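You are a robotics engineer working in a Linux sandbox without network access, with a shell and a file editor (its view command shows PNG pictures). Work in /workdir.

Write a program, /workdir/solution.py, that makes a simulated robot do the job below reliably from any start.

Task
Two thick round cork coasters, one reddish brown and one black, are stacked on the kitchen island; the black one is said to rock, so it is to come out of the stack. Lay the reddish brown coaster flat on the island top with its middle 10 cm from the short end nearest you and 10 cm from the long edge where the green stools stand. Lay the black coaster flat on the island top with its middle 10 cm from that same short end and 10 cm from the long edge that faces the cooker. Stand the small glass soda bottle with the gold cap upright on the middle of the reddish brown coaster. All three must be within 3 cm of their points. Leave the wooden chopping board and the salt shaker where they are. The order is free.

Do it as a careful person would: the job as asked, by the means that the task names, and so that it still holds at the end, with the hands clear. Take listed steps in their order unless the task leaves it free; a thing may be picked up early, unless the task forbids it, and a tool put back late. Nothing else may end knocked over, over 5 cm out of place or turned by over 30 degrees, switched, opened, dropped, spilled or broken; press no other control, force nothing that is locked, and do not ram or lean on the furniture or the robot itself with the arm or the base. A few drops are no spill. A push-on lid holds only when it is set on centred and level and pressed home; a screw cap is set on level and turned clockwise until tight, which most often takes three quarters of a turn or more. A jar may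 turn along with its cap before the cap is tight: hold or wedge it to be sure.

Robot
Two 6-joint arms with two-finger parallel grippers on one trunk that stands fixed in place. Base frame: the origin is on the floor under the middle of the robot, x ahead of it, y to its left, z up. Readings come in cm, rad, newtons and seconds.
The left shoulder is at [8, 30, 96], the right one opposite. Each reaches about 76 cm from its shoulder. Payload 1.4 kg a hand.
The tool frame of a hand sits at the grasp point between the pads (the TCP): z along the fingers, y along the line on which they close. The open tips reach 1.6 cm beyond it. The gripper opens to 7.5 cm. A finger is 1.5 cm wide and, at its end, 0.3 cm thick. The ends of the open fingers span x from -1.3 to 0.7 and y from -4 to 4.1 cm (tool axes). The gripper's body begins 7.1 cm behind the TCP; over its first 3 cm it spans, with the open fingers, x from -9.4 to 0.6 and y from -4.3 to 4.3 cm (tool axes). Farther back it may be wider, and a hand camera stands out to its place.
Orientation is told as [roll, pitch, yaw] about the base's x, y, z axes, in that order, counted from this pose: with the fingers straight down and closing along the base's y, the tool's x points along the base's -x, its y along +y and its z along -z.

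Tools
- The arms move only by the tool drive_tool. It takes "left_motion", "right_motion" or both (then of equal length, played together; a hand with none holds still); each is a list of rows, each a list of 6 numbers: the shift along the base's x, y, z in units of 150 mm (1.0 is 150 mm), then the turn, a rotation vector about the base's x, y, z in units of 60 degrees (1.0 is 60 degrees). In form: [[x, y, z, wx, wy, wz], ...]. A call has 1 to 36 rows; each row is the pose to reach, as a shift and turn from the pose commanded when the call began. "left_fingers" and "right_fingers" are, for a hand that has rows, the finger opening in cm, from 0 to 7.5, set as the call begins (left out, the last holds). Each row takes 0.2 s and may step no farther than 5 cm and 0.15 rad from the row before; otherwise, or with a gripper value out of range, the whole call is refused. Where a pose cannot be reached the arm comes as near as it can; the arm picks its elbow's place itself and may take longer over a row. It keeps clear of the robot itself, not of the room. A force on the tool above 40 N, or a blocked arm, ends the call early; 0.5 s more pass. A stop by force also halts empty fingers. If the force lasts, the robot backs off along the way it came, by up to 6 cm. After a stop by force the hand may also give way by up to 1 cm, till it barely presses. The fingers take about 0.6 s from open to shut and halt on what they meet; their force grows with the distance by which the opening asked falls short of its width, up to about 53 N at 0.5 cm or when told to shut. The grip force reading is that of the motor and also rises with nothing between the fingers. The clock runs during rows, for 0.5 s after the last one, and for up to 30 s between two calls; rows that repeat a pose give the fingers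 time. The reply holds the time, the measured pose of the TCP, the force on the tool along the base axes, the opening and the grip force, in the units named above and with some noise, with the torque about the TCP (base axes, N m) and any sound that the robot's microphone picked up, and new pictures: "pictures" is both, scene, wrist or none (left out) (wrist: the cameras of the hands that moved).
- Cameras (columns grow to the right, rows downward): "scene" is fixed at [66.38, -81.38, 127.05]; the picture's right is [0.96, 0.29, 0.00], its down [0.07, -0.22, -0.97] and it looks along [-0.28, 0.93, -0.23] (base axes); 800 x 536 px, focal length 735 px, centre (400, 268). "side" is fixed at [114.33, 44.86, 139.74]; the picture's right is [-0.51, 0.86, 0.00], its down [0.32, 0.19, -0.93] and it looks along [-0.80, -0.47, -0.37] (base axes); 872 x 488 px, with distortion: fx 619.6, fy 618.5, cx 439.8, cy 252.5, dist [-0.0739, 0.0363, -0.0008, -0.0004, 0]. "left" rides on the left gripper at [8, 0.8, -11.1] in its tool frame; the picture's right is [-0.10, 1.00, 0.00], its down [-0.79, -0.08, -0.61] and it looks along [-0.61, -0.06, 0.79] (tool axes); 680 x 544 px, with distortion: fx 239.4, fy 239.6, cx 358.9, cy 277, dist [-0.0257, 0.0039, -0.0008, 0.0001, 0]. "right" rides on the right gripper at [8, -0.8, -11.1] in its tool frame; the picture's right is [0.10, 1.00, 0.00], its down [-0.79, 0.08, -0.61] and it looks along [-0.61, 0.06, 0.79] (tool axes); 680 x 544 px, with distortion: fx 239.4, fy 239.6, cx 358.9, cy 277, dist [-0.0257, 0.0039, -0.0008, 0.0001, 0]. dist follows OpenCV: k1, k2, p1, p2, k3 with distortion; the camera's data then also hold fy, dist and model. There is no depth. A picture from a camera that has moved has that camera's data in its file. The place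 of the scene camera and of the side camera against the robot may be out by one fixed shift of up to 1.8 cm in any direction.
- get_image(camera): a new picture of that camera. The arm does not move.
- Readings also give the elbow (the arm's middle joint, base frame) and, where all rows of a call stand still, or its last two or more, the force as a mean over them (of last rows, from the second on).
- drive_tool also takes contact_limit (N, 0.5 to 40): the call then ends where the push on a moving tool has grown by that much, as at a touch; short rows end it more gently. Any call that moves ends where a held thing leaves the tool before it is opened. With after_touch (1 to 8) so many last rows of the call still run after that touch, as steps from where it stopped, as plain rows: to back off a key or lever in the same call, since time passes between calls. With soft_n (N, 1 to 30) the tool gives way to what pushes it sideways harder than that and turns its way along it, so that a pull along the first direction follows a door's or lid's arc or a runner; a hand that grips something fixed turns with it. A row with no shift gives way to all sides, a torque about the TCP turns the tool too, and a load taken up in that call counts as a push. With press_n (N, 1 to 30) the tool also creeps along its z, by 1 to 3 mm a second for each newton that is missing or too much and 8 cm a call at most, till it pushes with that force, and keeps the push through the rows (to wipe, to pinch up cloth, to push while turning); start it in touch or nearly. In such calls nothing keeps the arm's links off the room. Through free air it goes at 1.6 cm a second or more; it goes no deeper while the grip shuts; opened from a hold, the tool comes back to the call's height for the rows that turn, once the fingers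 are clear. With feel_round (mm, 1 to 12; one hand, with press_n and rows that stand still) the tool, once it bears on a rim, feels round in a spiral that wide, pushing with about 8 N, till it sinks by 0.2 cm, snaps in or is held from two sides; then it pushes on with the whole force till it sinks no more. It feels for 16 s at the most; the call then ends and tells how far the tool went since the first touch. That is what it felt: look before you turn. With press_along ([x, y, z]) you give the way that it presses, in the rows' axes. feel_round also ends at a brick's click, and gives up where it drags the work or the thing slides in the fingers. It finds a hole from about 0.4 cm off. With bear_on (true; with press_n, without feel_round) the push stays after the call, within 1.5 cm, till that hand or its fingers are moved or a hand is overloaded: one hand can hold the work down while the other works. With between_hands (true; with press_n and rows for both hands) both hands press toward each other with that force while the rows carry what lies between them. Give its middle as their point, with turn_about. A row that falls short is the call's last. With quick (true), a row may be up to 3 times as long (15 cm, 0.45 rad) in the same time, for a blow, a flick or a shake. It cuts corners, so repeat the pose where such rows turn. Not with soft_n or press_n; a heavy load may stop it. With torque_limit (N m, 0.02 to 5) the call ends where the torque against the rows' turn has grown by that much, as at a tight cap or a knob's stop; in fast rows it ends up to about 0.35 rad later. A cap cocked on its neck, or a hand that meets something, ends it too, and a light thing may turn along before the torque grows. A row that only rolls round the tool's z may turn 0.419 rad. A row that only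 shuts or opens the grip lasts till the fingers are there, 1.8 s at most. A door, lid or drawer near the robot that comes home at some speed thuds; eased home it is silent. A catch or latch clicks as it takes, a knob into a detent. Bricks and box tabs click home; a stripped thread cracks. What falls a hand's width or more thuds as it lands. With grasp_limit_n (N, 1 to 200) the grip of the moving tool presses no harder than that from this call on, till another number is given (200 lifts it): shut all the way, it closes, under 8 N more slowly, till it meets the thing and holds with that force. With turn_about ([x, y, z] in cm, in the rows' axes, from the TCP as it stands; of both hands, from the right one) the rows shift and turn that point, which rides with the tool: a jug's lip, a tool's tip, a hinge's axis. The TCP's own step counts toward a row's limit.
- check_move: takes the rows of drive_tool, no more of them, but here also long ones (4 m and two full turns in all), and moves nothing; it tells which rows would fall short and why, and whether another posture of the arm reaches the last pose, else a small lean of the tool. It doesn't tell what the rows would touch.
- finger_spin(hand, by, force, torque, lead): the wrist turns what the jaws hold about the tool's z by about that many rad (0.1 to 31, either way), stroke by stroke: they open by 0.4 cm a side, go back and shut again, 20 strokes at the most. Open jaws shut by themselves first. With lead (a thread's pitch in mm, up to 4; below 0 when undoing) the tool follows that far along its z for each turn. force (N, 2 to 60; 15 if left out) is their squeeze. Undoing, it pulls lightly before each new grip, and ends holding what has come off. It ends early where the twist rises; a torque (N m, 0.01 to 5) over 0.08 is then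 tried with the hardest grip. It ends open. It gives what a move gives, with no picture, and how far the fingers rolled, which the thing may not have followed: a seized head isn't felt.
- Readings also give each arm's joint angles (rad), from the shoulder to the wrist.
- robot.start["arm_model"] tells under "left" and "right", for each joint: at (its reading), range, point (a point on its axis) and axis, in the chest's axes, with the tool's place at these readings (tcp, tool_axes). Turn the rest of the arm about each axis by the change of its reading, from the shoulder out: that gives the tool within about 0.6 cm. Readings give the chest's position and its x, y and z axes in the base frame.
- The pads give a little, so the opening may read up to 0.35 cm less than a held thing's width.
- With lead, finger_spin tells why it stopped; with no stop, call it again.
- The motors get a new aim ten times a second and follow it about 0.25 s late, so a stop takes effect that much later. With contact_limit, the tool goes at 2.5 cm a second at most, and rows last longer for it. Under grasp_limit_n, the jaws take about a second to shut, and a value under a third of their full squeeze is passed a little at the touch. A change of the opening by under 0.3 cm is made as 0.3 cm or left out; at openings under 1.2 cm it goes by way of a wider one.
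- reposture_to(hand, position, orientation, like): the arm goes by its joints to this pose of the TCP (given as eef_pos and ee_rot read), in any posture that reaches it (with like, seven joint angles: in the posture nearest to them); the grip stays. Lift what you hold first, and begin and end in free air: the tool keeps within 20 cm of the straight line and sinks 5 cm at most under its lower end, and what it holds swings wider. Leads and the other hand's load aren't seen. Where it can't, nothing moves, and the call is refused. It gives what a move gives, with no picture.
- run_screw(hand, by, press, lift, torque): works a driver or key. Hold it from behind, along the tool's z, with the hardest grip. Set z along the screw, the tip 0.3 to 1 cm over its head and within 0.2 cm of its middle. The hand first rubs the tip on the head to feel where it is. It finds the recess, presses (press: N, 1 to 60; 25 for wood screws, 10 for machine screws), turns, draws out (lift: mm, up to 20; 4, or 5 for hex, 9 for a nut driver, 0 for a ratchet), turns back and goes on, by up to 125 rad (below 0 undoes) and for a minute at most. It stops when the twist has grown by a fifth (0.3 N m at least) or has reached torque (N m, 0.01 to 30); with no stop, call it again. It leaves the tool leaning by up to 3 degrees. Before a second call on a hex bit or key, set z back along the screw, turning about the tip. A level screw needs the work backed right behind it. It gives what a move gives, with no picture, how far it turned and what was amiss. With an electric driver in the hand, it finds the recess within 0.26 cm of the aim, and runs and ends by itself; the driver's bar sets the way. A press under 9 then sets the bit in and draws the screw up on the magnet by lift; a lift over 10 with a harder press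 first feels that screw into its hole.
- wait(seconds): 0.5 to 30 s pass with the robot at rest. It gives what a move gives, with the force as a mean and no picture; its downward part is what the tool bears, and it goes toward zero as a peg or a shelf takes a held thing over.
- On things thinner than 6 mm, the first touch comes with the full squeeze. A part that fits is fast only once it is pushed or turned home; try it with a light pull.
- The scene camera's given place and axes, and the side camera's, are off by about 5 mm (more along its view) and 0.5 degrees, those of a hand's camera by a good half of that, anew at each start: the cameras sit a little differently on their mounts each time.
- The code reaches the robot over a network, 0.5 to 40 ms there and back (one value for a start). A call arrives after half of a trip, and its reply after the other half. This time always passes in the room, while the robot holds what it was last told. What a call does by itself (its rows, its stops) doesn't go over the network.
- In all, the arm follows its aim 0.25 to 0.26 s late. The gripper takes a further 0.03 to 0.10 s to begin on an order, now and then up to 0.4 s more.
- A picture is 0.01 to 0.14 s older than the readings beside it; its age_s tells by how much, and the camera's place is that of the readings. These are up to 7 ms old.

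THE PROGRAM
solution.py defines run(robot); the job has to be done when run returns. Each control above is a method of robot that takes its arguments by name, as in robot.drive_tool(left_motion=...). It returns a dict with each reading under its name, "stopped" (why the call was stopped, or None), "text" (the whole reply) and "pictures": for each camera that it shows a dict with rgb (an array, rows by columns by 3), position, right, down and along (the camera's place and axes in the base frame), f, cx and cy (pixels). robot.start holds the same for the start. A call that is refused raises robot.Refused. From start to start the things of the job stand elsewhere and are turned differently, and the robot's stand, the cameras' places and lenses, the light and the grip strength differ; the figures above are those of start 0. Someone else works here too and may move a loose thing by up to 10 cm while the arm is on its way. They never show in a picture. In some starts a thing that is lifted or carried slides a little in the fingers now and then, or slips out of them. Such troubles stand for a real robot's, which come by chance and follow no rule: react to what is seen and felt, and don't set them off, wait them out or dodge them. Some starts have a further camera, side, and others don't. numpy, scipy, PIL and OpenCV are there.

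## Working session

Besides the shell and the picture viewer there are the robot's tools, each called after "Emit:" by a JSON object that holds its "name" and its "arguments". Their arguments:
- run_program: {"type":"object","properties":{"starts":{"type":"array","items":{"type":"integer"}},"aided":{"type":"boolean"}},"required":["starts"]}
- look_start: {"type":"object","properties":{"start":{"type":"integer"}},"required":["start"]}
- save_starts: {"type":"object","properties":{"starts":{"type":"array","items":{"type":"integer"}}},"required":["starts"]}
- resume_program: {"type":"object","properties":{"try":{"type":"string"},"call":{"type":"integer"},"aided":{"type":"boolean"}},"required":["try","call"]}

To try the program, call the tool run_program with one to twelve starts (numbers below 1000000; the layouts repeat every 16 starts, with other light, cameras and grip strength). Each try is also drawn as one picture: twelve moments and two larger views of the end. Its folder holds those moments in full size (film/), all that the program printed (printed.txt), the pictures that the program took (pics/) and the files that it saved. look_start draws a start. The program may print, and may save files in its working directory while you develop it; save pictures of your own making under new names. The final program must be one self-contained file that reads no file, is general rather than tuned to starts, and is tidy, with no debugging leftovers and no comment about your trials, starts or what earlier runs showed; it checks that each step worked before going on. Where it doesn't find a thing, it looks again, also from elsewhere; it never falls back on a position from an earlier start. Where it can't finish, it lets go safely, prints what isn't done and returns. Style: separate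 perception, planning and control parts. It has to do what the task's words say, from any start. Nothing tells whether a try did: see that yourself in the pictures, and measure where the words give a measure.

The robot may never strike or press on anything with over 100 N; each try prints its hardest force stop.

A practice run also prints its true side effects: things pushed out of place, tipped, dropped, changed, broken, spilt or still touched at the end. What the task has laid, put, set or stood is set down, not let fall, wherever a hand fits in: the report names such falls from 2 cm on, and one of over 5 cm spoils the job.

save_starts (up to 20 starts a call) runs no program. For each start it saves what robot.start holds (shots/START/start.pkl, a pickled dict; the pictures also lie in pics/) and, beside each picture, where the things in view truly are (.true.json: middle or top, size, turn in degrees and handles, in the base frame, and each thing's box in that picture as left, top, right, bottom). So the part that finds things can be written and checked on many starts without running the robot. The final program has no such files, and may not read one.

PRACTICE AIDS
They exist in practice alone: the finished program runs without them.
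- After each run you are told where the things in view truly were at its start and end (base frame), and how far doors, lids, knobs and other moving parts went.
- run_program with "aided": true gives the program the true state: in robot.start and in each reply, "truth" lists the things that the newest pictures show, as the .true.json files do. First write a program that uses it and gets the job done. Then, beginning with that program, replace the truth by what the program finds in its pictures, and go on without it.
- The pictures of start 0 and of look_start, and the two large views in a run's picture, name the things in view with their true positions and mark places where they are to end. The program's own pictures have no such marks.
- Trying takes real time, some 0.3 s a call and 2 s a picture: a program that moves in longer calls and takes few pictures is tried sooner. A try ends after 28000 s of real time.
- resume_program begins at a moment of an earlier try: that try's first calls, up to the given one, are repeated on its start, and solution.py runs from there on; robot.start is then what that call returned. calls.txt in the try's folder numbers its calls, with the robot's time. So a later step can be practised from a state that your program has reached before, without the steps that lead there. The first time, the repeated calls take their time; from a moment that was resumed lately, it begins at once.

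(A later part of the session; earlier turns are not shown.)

```bash
cd /workdir; cat src/c_vision.py
```

```text
# ----------------------------------------------------------------------------------------------
# Perception: shapes
# ----------------------------------------------------------------------------------------------
class Prism:
    """An upright slab with a rounded-rectangle footprint, centred on its origin; also a cylinder."""

    def __init__(self, length, width, corner, low, high, spacing):
        self.core, self.corner, self.low, self.high = np.array([length, width]) / 2 - corner, corner, low, high
        points, normals = [], []
        signs = [(1, 1), (-1, 1), (-1, -1), (1, -1)]
        for quarter, sign in enumerate(signs):
            centre, following = self.core * sign, self.core * signs[(quarter + 1) % 4]
            count = max(1, round(corner * np.pi / 2 / spacing))
            for angle in (quarter + (np.arange(count) + 0.5) / count) * np.pi / 2:
                normals.append(heading(angle))
                points.append(np.r_[centre, 0] + corner * normals[-1])
            count = round(np.linalg.norm(following - centre) / spacing)
            for share in (np.arange(count) + 0.5) / max(count, 1):
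                normals.append(heading((quarter + 1) * np.pi / 2))
                points.append(np.r_[centre + share * (following - centre), 0] + corner * normals[-1])
        self.ring, self.normals = np.array(points), np.array(normals)

    def edges(self, eye):
        """Visible edge points, their directions, their outward directions, and which lie on the silhouette."""
        facing = np.einsum("ij,ij->i", eye - self.ring, self.normals) > 0
        parts = []
        for level, sign in ((self.high, 1), (self.low, -1)):
            face_seen = sign * (eye[2] - level) > 0
            keep = facing | face_seen
            parts.append((self.ring[keep] + level * UP, np.cross(UP, self.normals[keep]),
                          self.normals[keep] + sign * UP, facing[keep] != face_seen))
        if not self.core.any():
            spread = np.arccos(min(1.0, self.corner / max(np.hypot(eye[0], eye[1]), 1e-6)))
            levels = np.linspace(self.low, self.high, 6)[1:-1, None]
            for sign in (1, -1):
                normal = heading(bearing(eye) + sign * spread)
                parts.append((self.corner * normal + levels * UP, np.tile(UP, (4, 1)), np.tile(normal, (4, 1)),
                              np.ones(4, bool)))
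        return [np.concatenate(column) for column in zip(*parts)]

    def footprint_gap(self, points):
        """Signed distance of points from the footprint's outline."""
        beyond = np.abs(points[..., :2]) - self.core
        return np.linalg.norm(np.maximum(beyond, 0), axis=-1) + np.minimum(beyond.max(axis=-1), 0) - self.corner

    def gap(self, points):
        """Signed distance of points from the solid."""
        side = self.footprint_gap(points)
        face = np.maximum(self.low - points[..., 2], points[..., 2] - self.high)
        return np.hypot(np.maximum(side, 0), np.maximum(face, 0)) + np.minimum(np.maximum(side, face), 0)


class BottleGlass:
    """The bottle's glass, a solid of revolution standing on its origin."""

    def edges(self, eye):
        levels = np.arange(BOTTLE_PROFILE[0, 0], BOTTLE_PROFILE[-1, 0], 0.5)
        radii = np.interp(levels, *BOTTLE_PROFILE.T)
        slopes = np.gradient(radii, levels)
        cosine = (radii + slopes * (eye[2] - levels)) / max(np.hypot(eye[0], eye[1]), 1e-6)
        keep = np.abs(cosine) < 0.8
        angles = bearing(eye) + np.concatenate([np.arccos(cosine[keep]), -np.arccos(cosine[keep])])
        levels, radii, slopes = (np.tile(column[keep], 2)[:, None] for column in (levels, radii, slopes))
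        normals = np.c_[np.cos(angles), np.sin(angles), np.zeros(len(angles))]
        return radii * normals + levels * UP, unit(slopes * normals + UP), normals, np.ones(len(angles), bool)

    def gap(self, points):
        side = np.linalg.norm(points[..., :2], axis=-1) - np.interp(points[..., 2], *BOTTLE_PROFILE.T)
        face = np.maximum(-points[..., 2], points[..., 2] - BOTTLE_HEIGHT)
        return np.hypot(np.maximum(side, 0), np.maximum(face, 0)) + np.minimum(np.maximum(side, face), 0)


class FingerOutline:
    """The outline of the fully open fingers as a hand's own camera sees it, in tool axes."""
    LINES = np.array([[[0.37, 4.21, 1.39], [0.37, 4.60, -0.79]], [[0.37, 4.77, -1.23], [0.07, 6.54, -4.69]],
                      [[-0.90, 3.75, 1.29], [-3.66, 3.75, -2.97]]])

    def edges(self, eye):
        parts = []
        for (start, end), outward in zip(self.LINES, (1, 1, -1)):
            for side in (1, -1):
                points = np.linspace(start, end, round(np.linalg.norm(end - start) / 0.3)) * [1, side, 1]
                parts.append((points, np.tile(unit(points[-1] - points[0]), (len(points), 1)),
                              np.tile([0.0, side * outward, 0.0], (len(points), 1)), np.ones(len(points), bool)))
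        return [np.concatenate(column) for column in zip(*parts)]


def cylinder(radius, low, high, spacing):
    return Prism(2 * radius, 2 * radius, radius, low, high, spacing)


COASTER_SHAPE = cylinder(COASTER_RADIUS - 0.08, 0, COASTER_HEIGHT, 0.5)
# For each kind of thing: its parts as (shape, material). A thing's origin is the middle of its underside,
# the island's that of its top. The outlines allow for how rounded edges look in a picture.
PARTS = {
    "island": [(Prism(ISLAND_LENGTH + 1.0, ISLAND_WIDTH + 0.6, 0.3, -ISLAND_SLAB, 0.15, 1.0), "wood")],
    "board": [(Prism(BOARD_LENGTH - 0.5, BOARD_WIDTH - 0.5, 1.5, 0, BOARD_HEIGHT, 0.7), "board")],
    "red": [(COASTER_SHAPE, "red")],
    "black": [(COASTER_SHAPE, "black")],
    "bottle": [(BottleGlass(), "glass"), (cylinder(CAP_RADIUS, BOTTLE_HEIGHT - CAP_HEIGHT, BOTTLE_HEIGHT, 0.3), "gold")],
    "shaker": [(cylinder(SHAKER_RADIUS, 0, SHAKER_HEIGHT, 0.7), "glass")],
    "fingers": [(FingerOutline(), "finger")],
}


class Body:
    """Something whose pose is estimated: the estimate, and what was expected before looking."""

    def __init__(self, kind, pose):
        self.kind, self.pose = kind, pose
        self.expect()

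    def expect(self, shift=0.0, rise=0.0, tilt=0.0, spin=0.0, pivot=None):
        """Take the estimate as expected, uncertain by so many cm and degrees; all zero holds it fixed."""
        sizes = np.r_[shift, shift, rise, np.radians([tilt, tilt, spin])]
        self.expected, self.spread = self.pose, np.diag(sizes)[:, sizes > 0]
        if pivot is not None:
            self.spread[:3] += np.cross(self.spread[3:].T, self.pos - pivot).T
        return self

    @property
    def pos(self):
        return self.pose.pos

    @property
    def tilt(self):
        return np.degrees(np.arccos(np.clip(self.pose.rot[2, 2], -1, 1)))

    @property
    def shape(self):
        return PARTS[self.kind][0][0]

    def gap(self, points):
        return self.shape.gap(self.pose.local(points))

    def surprise(self):
        """The estimate's departure from the expected pose in units of the spread, for the free axes."""
        return np.linalg.pinv(self.spread) @ self.expected.step_to(self.pose)


# ----------------------------------------------------------------------------------------------
# Perception: pictures
# ----------------------------------------------------------------------------------------------
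def likeness(material, colour):
    """How much colours (log brightness, log red/green, log green/blue) look like a material, 0 to 1."""
    light, red, yellow = np.moveaxis(colour, -1, 0)
    if material == "red":
        return ramp(red - 0.7 * yellow, 0.17, 0.30)
    if material == "black":
        return ramp(red + 0.5 * yellow, 0.27, 0.14) * ramp(red, -0.2, -0.1) * ramp(light, 5.0, 4.6)
    if material == "finger":
        return ramp(np.abs(red) + np.abs(yellow), 0.4, 0.25)
    if material == "gold":
        return ramp(yellow - 0.4 * red, 0.17, 0.4) * ramp(red, 0.1, 0.25)
    if material == "board":
        return ramp(yellow, 0.12, 0.3) * ramp(red, 0.1, 0.2) * ramp(red - 0.7 * yellow, 0.25, 0.15)
    if material == "timber":
        return ramp(yellow, 0.2, 0.55) * ramp(red - 0.7 * yellow, 0.25, 0.15)
    if material == "wood":
        return ramp(red, 0.03, 0.1) * ramp(red, 0.5, 0.38) * ramp(yellow, 0.55, 0.38) * ramp(light, 3.5, 3.9)
    if material == "green":
        return ramp(red, 0.02, -0.05) * ramp(yellow, 0.0, 0.06)
    if material == "white":
        return ramp(np.abs(red) + np.abs(yellow), 0.25, 0.12) * ramp(light, 4.3, 4.8)
    return np.ones_like(light)


def picture_pose(picture):
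    return Pose(picture["position"], np.array([picture["right"], picture["down"], picture["along"]]).T)


class View:
    """One picture. Its camera sits at `mount` on `carrier`, a Body: a hand's tool, or a fixed camera itself."""

    def __init__(self, picture, carrier, mount):
        self.carrier, self.mount = carrier, mount
        self.focal = np.array([picture["f"], picture.get("fy", picture["f"])])
        self.centre = np.array([picture["cx"], picture["cy"]]) - 0.5
        self.distortion = np.asarray(picture.get("dist", np.zeros(5)), float)
        log = np.log(cv2.GaussianBlur(picture["rgb"].astype(np.float32), (0, 0), 0.6) + 16)
        self.colour = np.dstack([log.mean(axis=2), log[..., 0] - log[..., 1], log[..., 1] - log[..., 2]])
        self.robot_depth = np.full(log.shape[:2], np.inf, np.float32)

    @property
    def camera(self):
        return self.carrier.pose @ self.mount

    def project(self, points):
        """Pixels and depths of points."""
        local = self.camera.local(points)
        depth = local[..., 2]
        x, y = (np.clip(local[..., axis] / np.maximum(depth, 0.1), -3, 3) for axis in (0, 1))
        k1, k2, p1, p2, k3 = self.distortion
        r2 = x * x + y * y
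        scale = 1 + r2 * (k1 + r2 * (k2 + r2 * k3))
        bent = np.stack([x * scale + 2 * p1 * x * y + p2 * (r2 + 2 * x * x),
                         y * scale + p1 * (r2 + 2 * y * y) + 2 * p2 * x * y], axis=-1)
        return bent * self.focal + self.centre, depth

    def mask(self, corners, radius=0.0):
        """Mark the picture as covered by the robot within the hull of these corners, widened by a radius."""
        pixels, depth = self.project(corners)
        ahead = depth > max(radius, 1.0)
        if ahead.sum() < 2 or np.abs(pixels[ahead]).max() > 3000:
            return
        pixels, depth = pixels[ahead], depth[ahead]
        rim = pixels[:, None] + ring(1, 0, 8)[:, :2] * (radius * self.focal[0] / depth + 3)[:, None, None]
        cover = np.zeros(self.robot_depth.shape, np.uint8)
        cv2.fillConvexPoly(cover, cv2.convexHull(rim.reshape(-1, 2).astype(np.int32)), 1)
        self.robot_depth[cover > 0] = np.minimum(self.robot_depth[cover > 0], depth.min() - radius)

    def shows(self, pixels, depth):
        """Which of these projected points are in the picture and not behind the robot."""
        size = np.array(self.robot_depth.shape[::-1])
        inside = (depth > 3) & (pixels > 3).all(axis=-1) & (pixels < size - 4).all(axis=-1)
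        column, row = np.moveaxis(np.clip(pixels, 0, size - 1).astype(int), -1, 0)
        return inside & (depth < self.robot_depth[row, column])

    def colours(self, pixels):
        """Interpolated colours at a two-dimensional array of pixels."""
        return cv2.remap(self.colour, pixels.astype(np.float32), None, cv2.INTER_LINEAR,
                         borderMode=cv2.BORDER_REPLICATE)

    def sample(self, points):
        """The colours at a two-dimensional array of points, and which of the points the picture shows."""
        pixels, depth = self.project(points)
        return self.colours(pixels), self.shows(pixels, depth)


# ----------------------------------------------------------------------------------------------
# Perception: fitting shapes to edges
# ----------------------------------------------------------------------------------------------
EDGE_NOISE = {"wood": 1.5, "board": 3.0, "red": 1.0, "black": 1.2, "glass": 1.5, "gold": 1.0, "finger": 1.0}  # px
SAMPLE_SPACING = 5.0  # px


class Contour:
    """Points on the visible edges of one part of a body in one view, with the picture's edges near them."""

    def __init__(self, view, body, shape, material, others, reach):
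        self.view, self.body, self.material = view, body, material
        eye = view.camera.pos
        points, along, outward, silhouette = shape.edges(body.pose.local(eye))
        world = body.pose.at(points)
        pixels, depth = view.project(world)
        keep = view.shows(pixels, depth)
        for other in others:
            if keep.any():
                keep[keep] = ~hidden_by(other, world[keep], eye)
        travelled = np.cumsum(np.r_[0, np.linalg.norm(np.diff(pixels, axis=0), axis=1)])
        keep &= np.diff(np.r_[-1, travelled // (SAMPLE_SPACING / (2 if material == "gold" else 1))]) > 0
        self.points, self.pixels, self.silhouette = points[keep], pixels[keep], silhouette[keep]
        self.offsets = np.arange(-reach, reach + 1.0)
        if len(self.points):
            tangent, out = (view.project(body.pose.at(self.points + 0.05 * way[keep]))[0] - self.pixels
                            for way in (along, outward))
            normals = unit(tangent)[:, ::-1] * [1, -1]
            self.normals = normals * np.where(np.einsum("ij,ij->i", normals, out) < 0, -1, 1)[:, None]
            self.strength = self.measure(depth[keep])

    def measure(self, depth):
        """Edge strength (0 to 1) for each point at each offset along its normal."""
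        pad = 4
        offsets = np.arange(self.offsets[0] - pad, self.offsets[-1] + pad + 1)
        line = self.pixels[:, None] + offsets[None, :, None] * self.normals[:, None]
        across = self.normals[:, None, ::-1] * [1, -1]
        colour = np.mean([self.view.colours(line + shift * across) for shift in (-2, -1, 0, 1, 2)], axis=0)

        def at(shift):
            return colour[:, pad + shift:colour.shape[1] - pad + shift]

        contrast = np.linalg.norm((at(1) + 0.5 * at(2) - at(-1) - 0.5 * at(-2)) / 1.5 * [1, 2.5, 2], axis=-1)
        band = (1, 2) if self.material == "gold" else (2, 3, 4)
        inner, outer = (likeness(self.material, np.mean([at(sign * k) for k in band], axis=0)) for sign in (-1, 1))
        if self.material in ("red", "black", "gold"):
            fitting = np.where(self.silhouette[:, None], inner * (1 - 0.7 * outer), 0.6 * inner * outer)
        else:
            fitting = (0.15 + 0.85 * inner) * np.where(self.silhouette[:, None], 1.0, 0.15 + 0.85 * outer)
        seen = self.view.shows(line[:, pad:-pad], depth[:, None])
        return contrast / (contrast + 0.12) * fitting * seen

    def position(self):
        """Where the points lie along their normals with the present estimates, in px."""
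        pixels = self.view.project(self.body.pose.at(self.points))[0]
        return np.einsum("ij,ij->i", pixels - self.pixels, self.normals)

    def slopes(self, columns, count):
        """How position() changes with the free pose axes, each in units of its spread."""
        world = self.body.pose.at(self.points)
        here = self.view.project(world)[0]
        pull = np.stack([np.einsum("ij,ij->i", self.view.project(world + 0.01 * axis)[0] - here, self.normals)
                         for axis in np.eye(3)], axis=1) / 0.01
        slopes = np.zeros((len(world), count))
        for body, sign in ((self.body, 1), (self.view.carrier, -1)):
            if body in columns:
                slopes[:, columns[body]] = sign * np.c_[pull, np.cross(world - body.pos, pull)] @ body.spread
        return slopes

    def nearest_edges(self, width):
        """For each point the offset and the strength of the best edge within about `width` px of it."""
        strength = self.strength
        peaks = (strength[:, 1:-1] >= strength[:, :-2]) & (strength[:, 1:-1] > strength[:, 2:])
        closeness = np.exp(-0.5 * ((self.offsets[1:-1] - self.position()[:, None]) / width) ** 2)
        best = np.argmax(strength[:, 1:-1] * peaks * closeness, axis=1)
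        rows = np.arange(len(best))
        before, top, after = (strength[rows, best + k] for k in range(3))
        fine = np.clip(0.5 * (after - before) / np.maximum(2 * top - before - after, 1e-6), -0.5, 0.5)
        return self.offsets[best + 1] + fine, top * peaks[rows, best]


def hidden_by(body, points, eye):
    """Which points a body hides from the eye."""
    rays = eye - points
    lengths = np.linalg.norm(rays, axis=1, keepdims=True)
    nearest = np.einsum("ij,ij->i", body.pos - points, rays / lengths)[:, None]
    steps = np.clip(nearest + np.linspace(-20, 20, 41), 0.6, lengths)
    return body.gap(points[:, None] + steps[..., None] * (rays / lengths)[:, None]).min(axis=1) < 0.1


class Fit:
    """Adjusts the free poses of bodies and cameras until the bodies' edges lie on the pictures' edges."""

    def __init__(self, views, bodies, others=()):
        self.views, self.bodies = views, bodies
        self.solids = [body for body in dict.fromkeys([*bodies, *others]) if body.kind not in ("island", "fingers")]
        self.columns, self.count = {}, 0
        for body in bodies + [view.carrier for view in views]:
            size = body.spread.shape[1]
            if size and body not in self.columns:
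                self.columns[body] = slice(self.count, self.count + size)
                self.count += size
        self.contours, self.normal = [], np.eye(self.count)

    def trace(self, reach):
        self.contours = []
        for view, body in itertools.product(self.views, self.bodies):
            others = [other for other in self.solids if other is not body]
            for shape, material in PARTS[body.kind]:
                contour = Contour(view, body, shape, material, others, reach)
                if len(contour.points) > 2:
                    self.contours.append(contour)

    def surprise(self):
        return np.concatenate([body.surprise() for body in self.columns])

    def apply(self, step):
        for body, columns in self.columns.items():
            body.pose = body.pose.stepped(body.spread @ step[columns])

    def search(self, reach):
        """A wide random search that narrows round after round; it gets past edges that merely lie nearer."""
        self.trace(reach)
        if not self.contours:
            return self
        slopes = np.concatenate([contour.slopes(self.columns, self.count) for contour in self.contours])
        strength = np.concatenate([c.strength / EDGE_NOISE[c.material] for c in self.contours]).astype(np.float32)
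        rows, start = np.arange(len(strength)), self.surprise()
        random = np.random.default_rng(0)
        mean, scatter = -start, np.eye(self.count)
        for blur in np.geomspace(reach / 7, 1.0, 14):
            size = 2 * int(blur / 2) + 1
            table = cv2.GaussianBlur(cv2.dilate(strength, np.ones((1, size))), (0, 1), blur * 0.6)
            trials = random.multivariate_normal(mean, scatter, 700, method="cholesky")
            places = np.clip(np.rint(trials @ slopes.T).astype(int) + reach, 0, 2 * reach)
            scores = table[rows, places].sum(axis=1) - 0.5 * ((trials + start) ** 2).sum(axis=1)
            best = trials[np.argsort(-scores)[:60]]
            mean = best.mean(axis=0)
            scatter = 0.85 * np.atleast_2d(np.cov(best.T)) + 0.25 * scatter
        self.apply(mean)
        return self

    def refine(self, widths=(4.0, 2.5, 1.5)):
        """Robust least squares on the nearest edges."""
        for width in widths:
            self.trace(int(2.5 * width) + 2)
            for _ in range(3 if self.count else 0):
                self.normal, gradient = np.eye(self.count), -self.surprise()
                for contour in self.contours:
                    target, strength = contour.nearest_edges(width)
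                    miss = target - contour.position()
                    weight = strength / (1 + (miss / width) ** 2) ** 2 / EDGE_NOISE[contour.material] ** 2
                    slopes = contour.slopes(self.columns, self.count)
                    self.normal += slopes.T @ (slopes * weight[:, None])
                    gradient += slopes.T @ (weight * miss)
                self.apply(np.linalg.solve(self.normal, gradient))
        return self

    def doubt(self, body):
        """The covariance left in a body's pose. Neighbouring edge points err together, so each counts in part."""
        identity = np.eye(self.count)
        columns = self.columns[body]
        left = np.linalg.inv(identity + (self.normal - identity) / 10)[columns, columns]
        return body.spread @ left @ body.spread.T

    def evidence(self, body=None, view=None):
        """The summed clearness (0 to 1 each) of the edges under the silhouette points, and their number."""
        total, count = 0.0, 0
        for contour in self.contours:
            if body in (None, contour.body) and view in (None, contour.view):
                target, strength = contour.nearest_edges(1.5)
                clearness = ramp(strength, 0.2, 0.6) * np.exp(-0.5 * ((target - contour.position()) / 1.5) ** 2)
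                total, count = total + clearness[contour.silhouette].sum(), count + contour.silhouette.sum()
        return total, count

    def match(self, body=None, view=None):
        total, count = self.evidence(body, view)
        return total / max(count, 8)
```

```bash
cd /workdir; cat src/b_kin.py src/f_plan.py
```

```text
# ----------------------------------------------------------------------------------------------
# The robot's build
# ----------------------------------------------------------------------------------------------
MIRROR = {"left": -1, "right": 1}
ARM_BASE = {"left": np.array([6.0, 30.0, 96.0]), "right": np.array([6.0, -30.0, 96.0])}
SHOULDER_OFFSET, UPPER_ARM, FOREARM, WRIST_LINK, ELBOW_BEND = 2.0, 26.4, 25.22, 7.4, 0.24
WRIST_TO_TCP = np.array([4.4, 0.0, 16.63])
JOINT_LOW = np.array([-2.583, -1.536, ELBOW_BEND, -1.536, 0.035, -2.059])
JOINT_HIGH = np.array([3.019, 2.059, 3.054, 1.536, 3.107, 2.059])
FINGERS_DOWN = np.diag([-1.0, 1.0, -1.0])
FULL_OPEN, TIP_REACH = 7.5, 1.6
CAMERA_PLACE = np.array([8.0, 0.0, -11.1])
# One finger in tool axes, y counted outward from its pad: the blade, and the root that carries it.
FINGER_BLADE = np.array([[0.5, 0, 1.7], [-0.9, 0, 1.5], [0.5, 0.4, 1.6], [-0.7, 0.4, 1.6],
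                         [0.4, 0, -4.7], [0.4, 2.8, -4.7], [-5.0, 0, -4.7], [-5.0, 2.8, -4.7]])
FINGER_ROOT = np.array(list(itertools.product((-9.4, 0.4), (0.0, 2.8), (-4.7, -7.1))))
GRIPPER_BODY = np.array(list(itertools.product((-9.4, 0.6), (-4.4, 4.4), (-5.8, -10.1))))


def read_pose(reading, hand):
    turn = Rotation.from_euler("xyz", reading[hand + "_ee_rot"]).as_matrix()
    return Pose(reading[hand + "_eef_pos"], turn @ FINGERS_DOWN)


def read_joints(reading, hand):
    return np.delete(reading[hand + "_joint angles"], 2)


def forward(hand, joints):
    """The tool's pose, and the places of shoulder, elbow, wrist pitch joint and wrist centre."""
    side = MIRROR[hand]
    swing = turn_z(side * joints[0])
    pitch = joints[1] + joints[2] + joints[3]
    slopes = np.array([np.pi / 2, joints[1], joints[1] + joints[2] - ELBOW_BEND, pitch])
    links = np.c_[np.sin(slopes), np.zeros(4), np.cos(slopes)]
    links *= np.array([SHOULDER_OFFSET, UPPER_ARM, FOREARM, WRIST_LINK])[:, None]
    chain = ARM_BASE[hand] + np.cumsum(links, axis=0) @ swing.T
    rot = swing @ turn_y(pitch) @ turn_x(side * (joints[4] - np.pi / 2)) @ turn_z(side * joints[5])
    return Pose(chain[3] + rot @ WRIST_TO_TCP, rot), chain


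def inverse(hand, pose):
    """Joint angles (elbow up) for a tool pose, or None where it is beyond the arm's length."""
    side = MIRROR[hand]
    wrist = pose.at(-WRIST_TO_TCP) - ARM_BASE[hand]
    swing = bearing(wrist)
    rot = turn_z(-swing) @ pose.rot
    pitch = (np.arctan2(rot[0, 2], rot[2, 2]) + np.pi / 2) % (2 * np.pi) - np.pi / 2
    out = np.hypot(wrist[0], wrist[1]) - SHOULDER_OFFSET - WRIST_LINK * np.sin(pitch)
    high = wrist[2] - WRIST_LINK * np.cos(pitch)
    cosine = (out ** 2 + high ** 2 - UPPER_ARM ** 2 - FOREARM ** 2) / (2 * UPPER_ARM * FOREARM)
    if abs(cosine) > 1:
        return None
    bend = np.arccos(cosine)
    shoulder = np.arctan2(out, high) - np.arctan2(FOREARM * np.sin(bend), UPPER_ARM + FOREARM * cosine)
    elbow = bend + ELBOW_BEND
    yaw, roll = -np.arcsin(np.clip(rot[1, 2], -1, 1)), np.arctan2(rot[1, 0], rot[1, 1])
    return np.array([side * swing, shoulder, elbow, pitch - shoulder - elbow, side * yaw + np.pi / 2, side * roll])


def joint_room(joints):
    """How far the joints are from their nearest limit; negative where the posture is impossible."""
    return -1.0 if joints is None else min((joints - JOINT_LOW).min(), (JOINT_HIGH - joints).min())


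def pointing(azimuth, dip, roll=0):
    """Fingers along an azimuth, dip degrees below level, rolled by degrees (0: camera underneath)."""
    return turn_z(azimuth) @ turn_y(np.radians(90 + dip)) @ turn_z(np.radians(roll))


def gripper_parts(opening):
    """Corners of the gripper's convex parts, in tool axes."""
    pad = np.array([0, opening / 2, 0])
    return [GRIPPER_BODY] + [(part + pad) * [1, side, 1] for part in (FINGER_BLADE, FINGER_ROOT) for side in (1, -1)]


@functools.cache
def gripper_points(opening):
    """Points all over the gripper: its parts' corners and the middles between them."""
    return np.array([(a + b) / 2 for part in gripper_parts(opening)
                     for a, b in itertools.combinations_with_replacement(part, 2)])


def arm_rods(tool, chain):
    """The arm's links, wrist motors and camera stalk as (start, end, radius)."""
    shoulder, elbow, pitch_joint, wrist = chain
    crest = unit(np.cross(wrist - pitch_joint, np.cross(UP, tool.at(-WRIST_TO_TCP) - shoulder)))
    return [(shoulder, elbow, 4.0), (elbow, pitch_joint, 3.6), (pitch_joint, wrist, 3.4),
            (wrist, wrist + 6 * crest, 3.2), (wrist, tool.at([-4.4, 0, -10]), 3.2),
            (tool.at([-2, 0, -12]), tool.at(CAMERA_PLACE + [0.8, 0, -1]), 1.6)]


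# ----------------------------------------------------------------------------------------------
# Planning: room to move
# ----------------------------------------------------------------------------------------------
CABINET = Prism(ISLAND_LENGTH, ISLAND_WIDTH, 0.3, -TABLE_Z, 0, 10.0)
STOOLS = Prism(ISLAND_LENGTH - 16, 24, 8.0, -TABLE_Z, 0.5, 10.0)
ROBOT_BEAM = Prism(20, 80, 1.0, 80, 89.5, 10.0)
ROBOT_POLE = (np.array([0.0, 0.0, 90.0]), np.array([0.0, 0.0, 170.0]), 4.0)
EXTRA_ROOM = {"bottle": 1.5, "shaker": 1.5}
LOAD_POINTS = {"bottle": np.r_[ring(BOTTLE_RADIUS, 0, 10), ring(BOTTLE_RADIUS, 7, 8), ring(CAP_RADIUS, 16, 3)]}
LOAD_POINTS["red"] = LOAD_POINTS["black"] = np.r_[ring(COASTER_RADIUS, 0, 24), ring(5, 0, 8), ring(0, 0, 1),
                                                  ring(COASTER_RADIUS, COASTER_HEIGHT, 24)]
MIN_JOINT_ROOM = 0.05
HIGHEST_CARRY = 10.0


def rod_gap(points, start, end, radius):
    share = np.clip((points - start) @ (end - start) / ((end - start) @ (end - start)), 0, 1)
    return np.linalg.norm(points - start - share[:, None] * (end - start), axis=1) - radius


class Room:
    """The space as one arm has it: what it can reach, and how near it comes to anything."""

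    def __init__(self, eyes, hand):
        self.hand, self.error, self.supports = hand, eyes.errors[hand], eyes.supports
        self.solids = {"beam": (ROBOT_BEAM, Pose())}
        for kind, body in eyes.things.items():
            self.solids[kind] = (CABINET if kind == "island" else body.shape, body.pose)
        if "island" in eyes.things:
            self.solids["stools"] = (STOOLS, eyes.things["island"].pose @ Pose([0, eyes.stool_side * ISLAND_WIDTH / 2, 0]))
        other = HANDS[1 - HANDS.index(hand)]
        tool, chain = eyes.errors[other].locate(read_joints(eyes.reading, other))
        self.rods = arm_rods(tool, chain) + [(tool.at([-4.4, 0, -8]), tool.at([-1, 0, -3]), 8.0), ROBOT_POLE]
        self.rods = [(start, end, radius + 2.0) for start, end, radius in self.rods]

    def gap(self, points, ignore=(), wary=True):
        """The distance of each point from the nearest obstacle; if wary, things that tip easily count as wider."""
        gaps = [shape.gap(pose.local(points)) - wary * EXTRA_ROOM.get(kind, 0)
                for kind, (shape, pose) in self.solids.items() if kind not in ignore]
        return np.min(gaps + [rod_gap(points, *rod) for rod in self.rods], axis=0)

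    def clearance(self, joints, opening, ignore=()):
        """How near gripper and arm come to an obstacle; the fingers may come near the things to ignore."""
        tool, chain = self.error.locate(joints)
        fingers = tool.at(gripper_points(round(opening, 1)))
        rods = arm_rods(tool, chain)[1:]
        points = np.concatenate([np.linspace(start, end, 6) for start, end, _ in rods])
        radii = np.repeat([radius for _, _, radius in rods], 6)
        own_base = rod_gap(points[12:], ARM_BASE[self.hand] - 8 * UP, chain[0], 4.5) - radii[12:]
        return min(self.gap(fingers, ignore).min(), (self.gap(points, ignore) - radii).min(), own_base.min())

    def ease(self, poses):
        """The least joint room over these tool poses."""
        return min(joint_room(self.error.joints_for(pose)) for pose in poses)

    def least_clearance(self, poses, opening, ignore=()):
        return min(self.clearance(self.error.joints_for(pose), opening, ignore) for pose in poses)

    def route(self, start, goal, opening):
        """Joint waypoints from start to goal that keep clear: direct, or over one or two waypoints."""
        start_room, goal_room = (min(3.0, self.clearance(end, opening)) - 0.3 for end in (start, goal))

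        def clear(points):
            legs = [np.linspace(a, b, int(np.abs(a - b).max() / 0.05) + 2) for a, b in zip(points, points[1:])]
            path = np.concatenate(legs)
            for joints in path[np.argsort(np.arange(len(path)) % 6, kind="stable")]:
                needed = min(2.7, start_room + 4 * np.abs(joints - start).max(), goal_room + 4 * np.abs(joints - goal).max())
                if self.clearance(joints, opening) < needed:
                    return False
            return True

        def raised(joints, height):
            lifted = self.error.joints_for(self.error.locate(joints)[0].shifted(height * UP))
            return joints if lifted is None else np.clip(lifted, JOINT_LOW, JOINT_HIGH)

        random = np.random.default_rng(0)
        detours = [[]] + [[raised(start, a), raised(goal, b)] for a, b in itertools.product((0, 6, 12, 20), repeat=2)]
        for size in np.linspace(0.2, 0.8, 150):
            middle = np.clip((start + goal) / 2 + random.normal(0, size, 6) * [0.7, 0.7, 0.7, 1, 0.6, 0.6], JOINT_LOW + 0.1, JOINT_HIGH - 0.1)
            detours.append([raised(start, random.choice([0, 8])), middle, raised(goal, random.choice([0, 8]))])
        for detour in detours:
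            if clear([start, *detour, goal]):
                return [*detour, goal]
        raise Trouble(f"the {self.hand} arm has no free way")

    def way_out(self, tool, opening):
        """Two poses that take the hand back and then up, as clear of everything as can be."""
        back, options = -heading(bearing(tool.rot[:, 2])), []
        for retreat, rise in itertools.product((0, 3, 6), (0, 3, 7)):
            corner = tool.shifted(retreat * back + 0.3 * UP)
            end = corner.shifted(rise * UP)
            way = [a.toward(b, share) for a, b in ((tool, corner), (corner, end)) for share in (0.2, 0.4, 0.7, 1.0)]
            if self.ease(way) > -0.1:
                gaps = [self.clearance(self.error.joints_for(pose), opening) for pose in way]
                options.append((3 * min(*gaps, 1.5) + min(gaps[-1], 5) - 0.05 * retreat, corner, end))
        return max(options, key=lambda option: option[0], default=(0, tool, tool))[1:]

    def carry_path(self, kind, grip, start, end, opening):
        """Tool poses that take a held thing from above start to above end, no higher than it has to be."""
        first, last = start @ grip, end @ grip
        count = int(max(np.linalg.norm(last.pos - first.pos) / 2, np.linalg.norm(first.step_to(last)[3:]) / 0.08)) + 2
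        path, heights = [], []
        for share in np.linspace(0, 1, count):
            rot = start.toward(end, share).rot
            tool = Pose(first.toward(last, share).pos - rot @ grip.pos, rot)
            low = (tool @ grip).at(LOAD_POINTS[kind])[:, 2].min()
            for rise in np.arange(1.5, HIGHEST_CARRY, 0.5) + TABLE_Z - low:
                lifted = tool.shifted(rise * UP)
                joints = self.error.joints_for(lifted)
                load = (lifted @ grip).at(LOAD_POINTS[kind])
                if (joint_room(joints) > 0.02 and self.gap(load, [kind], wary=False).min() > 1.45
                        and self.clearance(joints, opening, [kind]) > 1.5):
                    path.append(tool)
                    heights.append(lifted.pos[2])
                    break
            else:
                if share > 0:
                    return None
        heights = [max(height - 0.8 * max(0, abs(index - other) - 1) for other, height in enumerate(heights))
                   for index in range(len(path))]
        path = [Pose([*tool.pos[:2], height], tool.rot) for tool, height in zip(path, heights)]
        return path if self.ease(path) > 0 else None


# ----------------------------------------------------------------------------------------------
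# Planning: ways to take and set down the things
# ----------------------------------------------------------------------------------------------
PINCH_OPENING, RELEASE_OPENING = 5.2, 4.6
NECK_HEIGHT = 13.8
PRESS_DEPTH = 2.2  # the soft arm presses with about 4 N for each cm
AZIMUTHS = np.radians(np.arange(-90, 91, 5))


def lower_tip_at(tip, azimuth, dip, roll, opening):
    """The tool pose with fingers closing vertically that has the lower finger's pad end at this point."""
    rot = pointing(azimuth, dip, roll)
    return Pose(tip - rot @ [0, -np.sign(roll) * opening / 2, TIP_REACH], rot)


class RimPinch:
    """Taking a coaster by a part of its rim that overhangs, one finger under it and one over it."""
    opening = PINCH_OPENING

    def __init__(self, kind, hand, azimuth, roll, dip=0):
        self.kind, self.hand, self.azimuth, self.roll, self.dip = kind, hand, azimuth, roll, dip
        self.depth = 0.0

    def overhang(self, room):
        """How deep a fingertip can go under the rim."""
        way = heading(self.azimuth)
        depths = np.arange(0, 3.05, 0.1)
        tips = room.solids[self.kind][1].pos - 0.9 * UP + np.outer(depths - COASTER_RADIUS, way)
        free = np.min([room.gap(tips + side * np.cross(UP, way), [self.kind]) for side in (-0.6, 0.6)], axis=0) > 0.05
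        return depths[-1] if free.all() else depths[np.argmin(free)] - 0.1

    def aim(self, room):
        """Work out the tool's poses for the coaster as it lies now."""
        self.depth = min(self.overhang(room), 2.4)
        way = heading(self.azimuth)
        rim = room.solids[self.kind][1].pos - COASTER_RADIUS * way

        def pose(depth, height, dip=self.dip):
            return lower_tip_at(rim + depth * way + height * UP, self.azimuth, dip, self.roll, self.opening)

        self.hover, self.ready, self.close = pose(-5, 6), pose(-3.5, -0.9), pose(-0.8, -0.9)
        self.inside, self.hold = pose(self.depth, -0.9), pose(self.depth + 0.1, -0.1, max(self.dip - 7, 5))
        self.lifted = pose(self.depth, 1.5, 2)
        self.poses = [self.hover, self.ready, self.inside, self.hold, self.lifted]
        return self

    def grip(self):
        """The pose that the coaster will have in the tool."""
        level = Pose(rot=pointing(0, 0, self.roll)).inverse()
        return level @ Pose([COASTER_RADIUS + TIP_REACH - self.depth, 0, -COASTER_HEIGHT / 2])

    def set_down(self, goal, azimuth, grip):
        return RimRelease(goal, azimuth, self.roll, grip)


class RimRelease:
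    """Laying a pinched coaster down: far edge first, then the near edge rides down on the lower finger."""
    opening = RELEASE_OPENING

    def __init__(self, goal, azimuth, roll, grip):
        self.goal, way = goal, heading(azimuth)
        turned = Pose(rot=pointing(azimuth, 12, roll))
        coaster = turned @ grip
        shift = goal - coaster.pos
        shift[2] = goal[2] - coaster.at(LOAD_POINTS["red"])[:, 2].min()
        self.down = turned.shifted(shift)
        tip = self.down.at([0, -np.sign(roll) * COASTER_HEIGHT / 2, TIP_REACH])
        tip[2] = goal[2] + 0.65
        self.tipped = lower_tip_at(tip - 0.4 * way, azimuth, 32, roll, self.opening)
        self.out = self.tipped.shifted(-(COASTER_RADIUS - (goal - tip) @ way + 2.0) * way)
        self.away = self.out.shifted(6 * UP)
        self.poses = [self.down, self.tipped, self.out, self.away]


class NeckGrasp:
    """Taking the standing bottle by its neck, under the cap."""
    kind, opening = "bottle", FULL_OPEN

    def __init__(self, hand, azimuth, dip):
        self.hand, self.azimuth, self.dip = hand, azimuth, dip

    def aim(self, room):
        self.bottle = Pose(room.solids["bottle"][1].pos)
        self.hold = Pose(self.bottle.pos + NECK_HEIGHT * UP, pointing(self.azimuth, self.dip))
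        way = heading(self.azimuth)
        self.ready = self.hold.shifted(-6 * way)
        self.hover = self.hold.shifted(-11 * way + 3 * UP)
        self.lifted = self.hold.shifted(1.8 * UP - 0.8 * way)
        self.poses = [self.hover, self.ready, self.hold, self.lifted]
        return self

    def grip(self):
        return self.hold.inverse() @ self.bottle

    @staticmethod
    def set_down(goal, azimuth, grip):
        return NeckRelease(goal, azimuth, grip)


class NeckRelease:
    """Standing the held bottle upright on a point."""
    opening = FULL_OPEN

    def __init__(self, goal, azimuth, grip):
        self.goal = goal
        upright = Pose(goal) @ grip.inverse()
        self.down = Pose(goal, turn_z(azimuth - bearing(upright.rot[:, 2]))) @ grip.inverse()
        self.out = self.down.shifted(-5 * heading(azimuth))
        self.away = self.out.shifted(-2 * heading(azimuth) + 6 * UP)
        self.poses = [self.down, self.out, self.away]


class Slide:
    """Drawing a lying coaster to a place, the shut fingertips pressed on its middle or somewhat short of it."""
    opening = 0.0
    STYLES = [(55, 0, 0), (65, 0, 0), (42, 0, 0), (42, 0, 4), (32, 90, 4), (32, -90, 4), (24, 90, 6), (24, -90, 6)]

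    def __init__(self, kind, hand, place, swing, dip, roll, short):
        self.kind, self.hand, self.place = kind, hand, place
        self.swing, self.dip, self.roll, self.short = swing, dip, roll, short

    def aim(self, room):
        start = room.solids[self.kind][1].pos
        contact = COASTER_HEIGHT * UP - self.short * heading(bearing(start - ARM_BASE[self.hand]))
        self.poses = []
        for place in np.linspace(start, self.place, int(gap_xy(start, self.place) / 3) + 2):
            tip = resting_pose(place, room.supports(self.kind)).at(contact)
            rot = pointing(bearing(tip - ARM_BASE[self.hand]) + self.swing, self.dip, self.roll)
            self.poses.append(Pose(tip - rot @ [0, 0, TIP_REACH], rot))
        self.hover, self.ready = (self.poses[0].shifted(height * UP) for height in (6.0, 1.0))
        self.pressed = [pose.shifted(-PRESS_DEPTH * UP) for pose in self.poses]
        self.away = self.poses[-1].shifted(5 * UP)
        self.poses += [self.hover, self.away]
        return self


def rank_set_downs(room, grasp, goal, grip):
    """The workable ways to set down what this grasp holds, best first, each with its merit."""
    ranked = []
    for azimuth in AZIMUTHS:
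        release = grasp.set_down(goal, azimuth, grip)
        ease = room.ease(release.poses)
        if ease > MIN_JOINT_ROOM:
            ranked.append((4 * min(ease, 0.3) - 0.3 * abs(azimuth - grasp.azimuth), release))
    for merit, release in sorted(ranked, key=lambda option: -option[0]):
        if (room.least_clearance(release.poses[:-1], release.opening, [grasp.kind]) > -0.1
                and room.least_clearance([release.away], release.opening, [grasp.kind]) > 2.5):
            yield merit, release


def rank_pinches(rooms, kind):
    ranked = []
    for hand, azimuth, roll in itertools.product(HANDS, AZIMUTHS, (90, -90)):
        room = rooms[hand]
        overhang = RimPinch(kind, hand, azimuth, roll).overhang(room)
        if overhang < 1.3:
            continue
        for dip in (5, 9, 13, 17, 21):
            pinch = RimPinch(kind, hand, azimuth, roll, dip).aim(room)
            ease = room.ease(pinch.poses)
            if (ease > MIN_JOINT_ROOM and room.least_clearance([pinch.hover, pinch.ready], pinch.opening) > 1.0
                    and room.least_clearance([pinch.inside.shifted(-0.8 * heading(azimuth)), pinch.lifted], pinch.opening, [kind]) > 0.7):
                ranked.append((4 * min(ease, 0.3) + 2.0 * min(overhang, 2.0) + 0.5 * overhang - 0.03 * dip, pinch))
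                break
    return sorted(ranked, key=lambda option: -option[0])


def rank_neck_grasps(rooms):
    ranked = []
    for hand, azimuth, dip in itertools.product(HANDS, AZIMUTHS, (-5, 3, 10, 18, 28, 40)):
        room = rooms[hand]
        grasp = NeckGrasp(hand, azimuth, dip).aim(room)
        ease = room.ease(grasp.poses)
        if ease > MIN_JOINT_ROOM and room.least_clearance(grasp.poses, grasp.opening, ["bottle"]) > 1.5:
            ranked.append((4 * min(ease, 0.5) - 0.02 * abs(dip - 12), grasp))
    return sorted(ranked, key=lambda option: -option[0])


# ----------------------------------------------------------------------------------------------
# Planning: what to do next
# ----------------------------------------------------------------------------------------------
AIM_TOLERANCE, KEEP_TOLERANCE = 1.5, 2.4


class Planner:
    """Chooses the next step from how the things lie now."""

    def __init__(self, eyes):
        self.eyes, self.things = eyes, eyes.things
        self.placed = set()

    def goal(self, kind):
        if kind == "bottle":
            return self.things["red"].pos + COASTER_HEIGHT * UP
        across = self.eyes.stool_side * (1 if kind == "red" else -1) * (ISLAND_WIDTH / 2 - GOAL_INSET)
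        return self.things["island"].pose.at([GOAL_INSET - ISLAND_LENGTH / 2, across, 0])

    def in_place(self, kind):
        """Whether a thing is at its goal. Once it has been, a little more is allowed for the scatter of looks."""
        if kind not in self.things or kind == "bottle" and not self.in_place("red"):
            return False
        body, goal = self.things[kind], self.goal(kind)
        tolerance = KEEP_TOLERANCE if kind in self.placed else AIM_TOLERANCE
        there = gap_xy(body.pos, goal) < tolerance and abs(body.pos[2] - goal[2]) < 0.8 and body.tilt < 5
        (self.placed.add if there else self.placed.discard)(kind)
        return there

    def undone(self):
        return [kind for kind in JOB_THINGS if not self.in_place(kind)]

    def covered(self, kind):
        body = self.things[kind]
        return any(self.things[other].pos[2] > body.pos[2] + 0.5
                   and gap_xy(self.things[other].pos, body.pos) < RADIUS[kind] + RADIUS[other] - 0.5
                   for other in JOB_THINGS)

    def spacing(self, kind, places, level):
        """How far a thing standing at each place keeps from all that rises above a level."""
        gaps = [np.full(np.shape(places)[:-1], 50.0)]
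        for other, body in self.things.items():
            if other == "bottle" != kind:
                gaps.append(np.linalg.norm((places - body.pos)[..., :2], axis=-1) - BOTTLE_RADIUS - 1.5)
            elif other not in (kind, "island") and body.pos[2] + body.shape.high > level + 1.0:
                gaps.append(body.shape.footprint_gap(body.pose.local(places)))
        return np.min(gaps, axis=0) - RADIUS[kind]

    def goal_is_open(self, kind):
        if kind == "bottle":
            return self.in_place("red")
        return self.spacing(kind, self.goal(kind), TABLE_Z) > 0

    def off_the_lanes(self, places):
        """Which places are well away from the ways that the coasters still have to go."""
        lanes = [rod_gap(places, self.goal(kind), [*self.things[kind].pos[:2], TABLE_Z], 19.0)
                 for kind in COASTERS if kind in self.things and not self.in_place(kind)]
        return np.min(lanes + [np.ones(len(places))], axis=0) > 0

    def spare_places(self, kind):
        """Free places on the top where a thing may wait, the nearest first."""
        places = np.r_[[[*self.things[kind].pos[:2], TABLE_Z]], island_places(self.things["island"], 3.0, inset=7.0)]
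        free = self.spacing(kind, places, TABLE_Z) > (4.0 if kind == "bottle" else 1.5)
        free &= CABINET.footprint_gap(self.things["island"].pose.local(places)) < -1.0 - RADIUS[kind] * 0.7
        free &= np.min([np.linalg.norm(places - ARM_BASE[hand], axis=1) for hand in HANDS], axis=0) < 75
        places = places[free & self.off_the_lanes(places) if kind == "bottle" else free]
        return list(places[np.argsort(np.linalg.norm(places - self.things[kind].pos, axis=1))[:30]])

    def destinations(self, kind):
        return [self.goal(kind)] if self.goal_is_open(kind) else self.spare_places(kind)

    def plan_release(self, grasp, grip, tool, places):
        """A way to set a load down as it sits in the fingers, at the first place that has one, and the path there."""
        room = Room(self.eyes, grasp.hand)
        for place in places:
            for _, release in itertools.islice(rank_set_downs(room, grasp, place, grip), 8):
                path = room.carry_path(grasp.kind, grip, tool, release.down, COASTER_HEIGHT)
                if path:
                    return release, path
        raise Trouble(f"there is no way to set {NAMES[grasp.kind]} down")

    def plan_transfer(self, kind):
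        """The best grasp from which the thing can also be carried to its destination and set down, or None."""
        rooms = {hand: Room(self.eyes, hand) for hand in HANDS}
        grasps = rank_neck_grasps(rooms) if kind == "bottle" else rank_pinches(rooms, kind)
        for place in self.destinations(kind)[:4]:
            options = []
            for merit, grasp in grasps[:70]:
                across = abs(place[1] - ARM_BASE[grasp.hand][1])
                for ease, release in itertools.islice(rank_set_downs(rooms[grasp.hand], grasp, place, grasp.grip()), 1):
                    options.append((merit + ease - 0.02 * across, grasp, release))
            for _, grasp, release in sorted(options, key=lambda option: -option[0]):
                if rooms[grasp.hand].carry_path(kind, grasp.grip(), grasp.lifted, release.down, COASTER_HEIGHT):
                    return grasp
        return None

    def slides_freely(self, kind, starts, ends, level):
        """Which straight ways keep clear of other things, or at least come no nearer to them."""
        gaps = self.spacing(kind, np.linspace(*np.broadcast_arrays(starts, ends), 25), level)
        return ((gaps[1:] > 0.5) | (gaps[1:] >= gaps[:-1] - 0.01)).all(axis=0) & (gaps[-1] > 0)

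    def slide_ends(self, kind):
        """Where to draw a coaster, best first: toward its goal, or out over the edge of what it lies on."""
        body, goal = self.things[kind], self.goal(kind)
        level = body.pose.at(LOAD_POINTS[kind])[:, 2].min()
        places = np.r_[[goal], island_places(self.things["island"], 1.5, inset=5.0)]
        lengths = np.linalg.norm((places - body.pos)[:, :2], axis=1)
        usable = self.slides_freely(kind, body.pos, places, level) & (lengths > 1.0)
        if level > TABLE_Z + 2.0 and body.tilt < 5:
            support = min(self.eyes.supports(kind), key=lambda other: other.gap(body.pos))
            usable &= np.abs(support.shape.footprint_gap(support.pose.local(places)) + 5.0) < 0.6
            costs = np.linalg.norm(places[:, :2], axis=1) + 0.3 * lengths
        else:
            left = np.linalg.norm(places - goal, axis=1)
            costs = 0.8 * lengths + left + 30 * ~self.slides_freely(kind, places, goal, TABLE_Z)
        return [places[index] for index in np.argsort(costs) if usable[index]]

    def plan_slide(self, kind):
        hands = sorted(HANDS, key=lambda hand: gap_xy(ARM_BASE[hand], self.things[kind].pos))
        rooms = {hand: Room(self.eyes, hand) for hand in HANDS}
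        for place in self.slide_ends(kind)[:60:10]:
            for style, hand, swing in itertools.product(Slide.STYLES, hands, (0.0, 0.5, -0.5)):
                slide, room = Slide(kind, hand, place, swing, *style).aim(rooms[hand]), rooms[hand]
                if (room.ease(slide.poses + slide.pressed) > MIN_JOINT_ROOM
                        and room.least_clearance(slide.poses, slide.opening, [kind]) > 1.0):
                    return slide
        return None

    def next_step(self):
        """A grasp or a slide. The bottle goes last, unless it has to make way for a coaster."""
        waiting = [kind for kind in COASTERS if not self.in_place(kind)]
        for kind in waiting:
            if not self.covered(kind) and self.goal_is_open(kind):
                raised = self.things[kind].pos[2] > TABLE_Z + 2.0 and self.things[kind].tilt < 5
                step = raised and self.plan_transfer(kind) or self.plan_slide(kind)
                if step:
                    return step
        in_the_way = not self.off_the_lanes(self.things["bottle"].pos[None])[0]
        if not self.in_place("bottle") and (in_the_way or "red" not in waiting):
            step = self.plan_transfer("bottle")
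            if step:
                return step
        raise Trouble("there is no way to go on")
```

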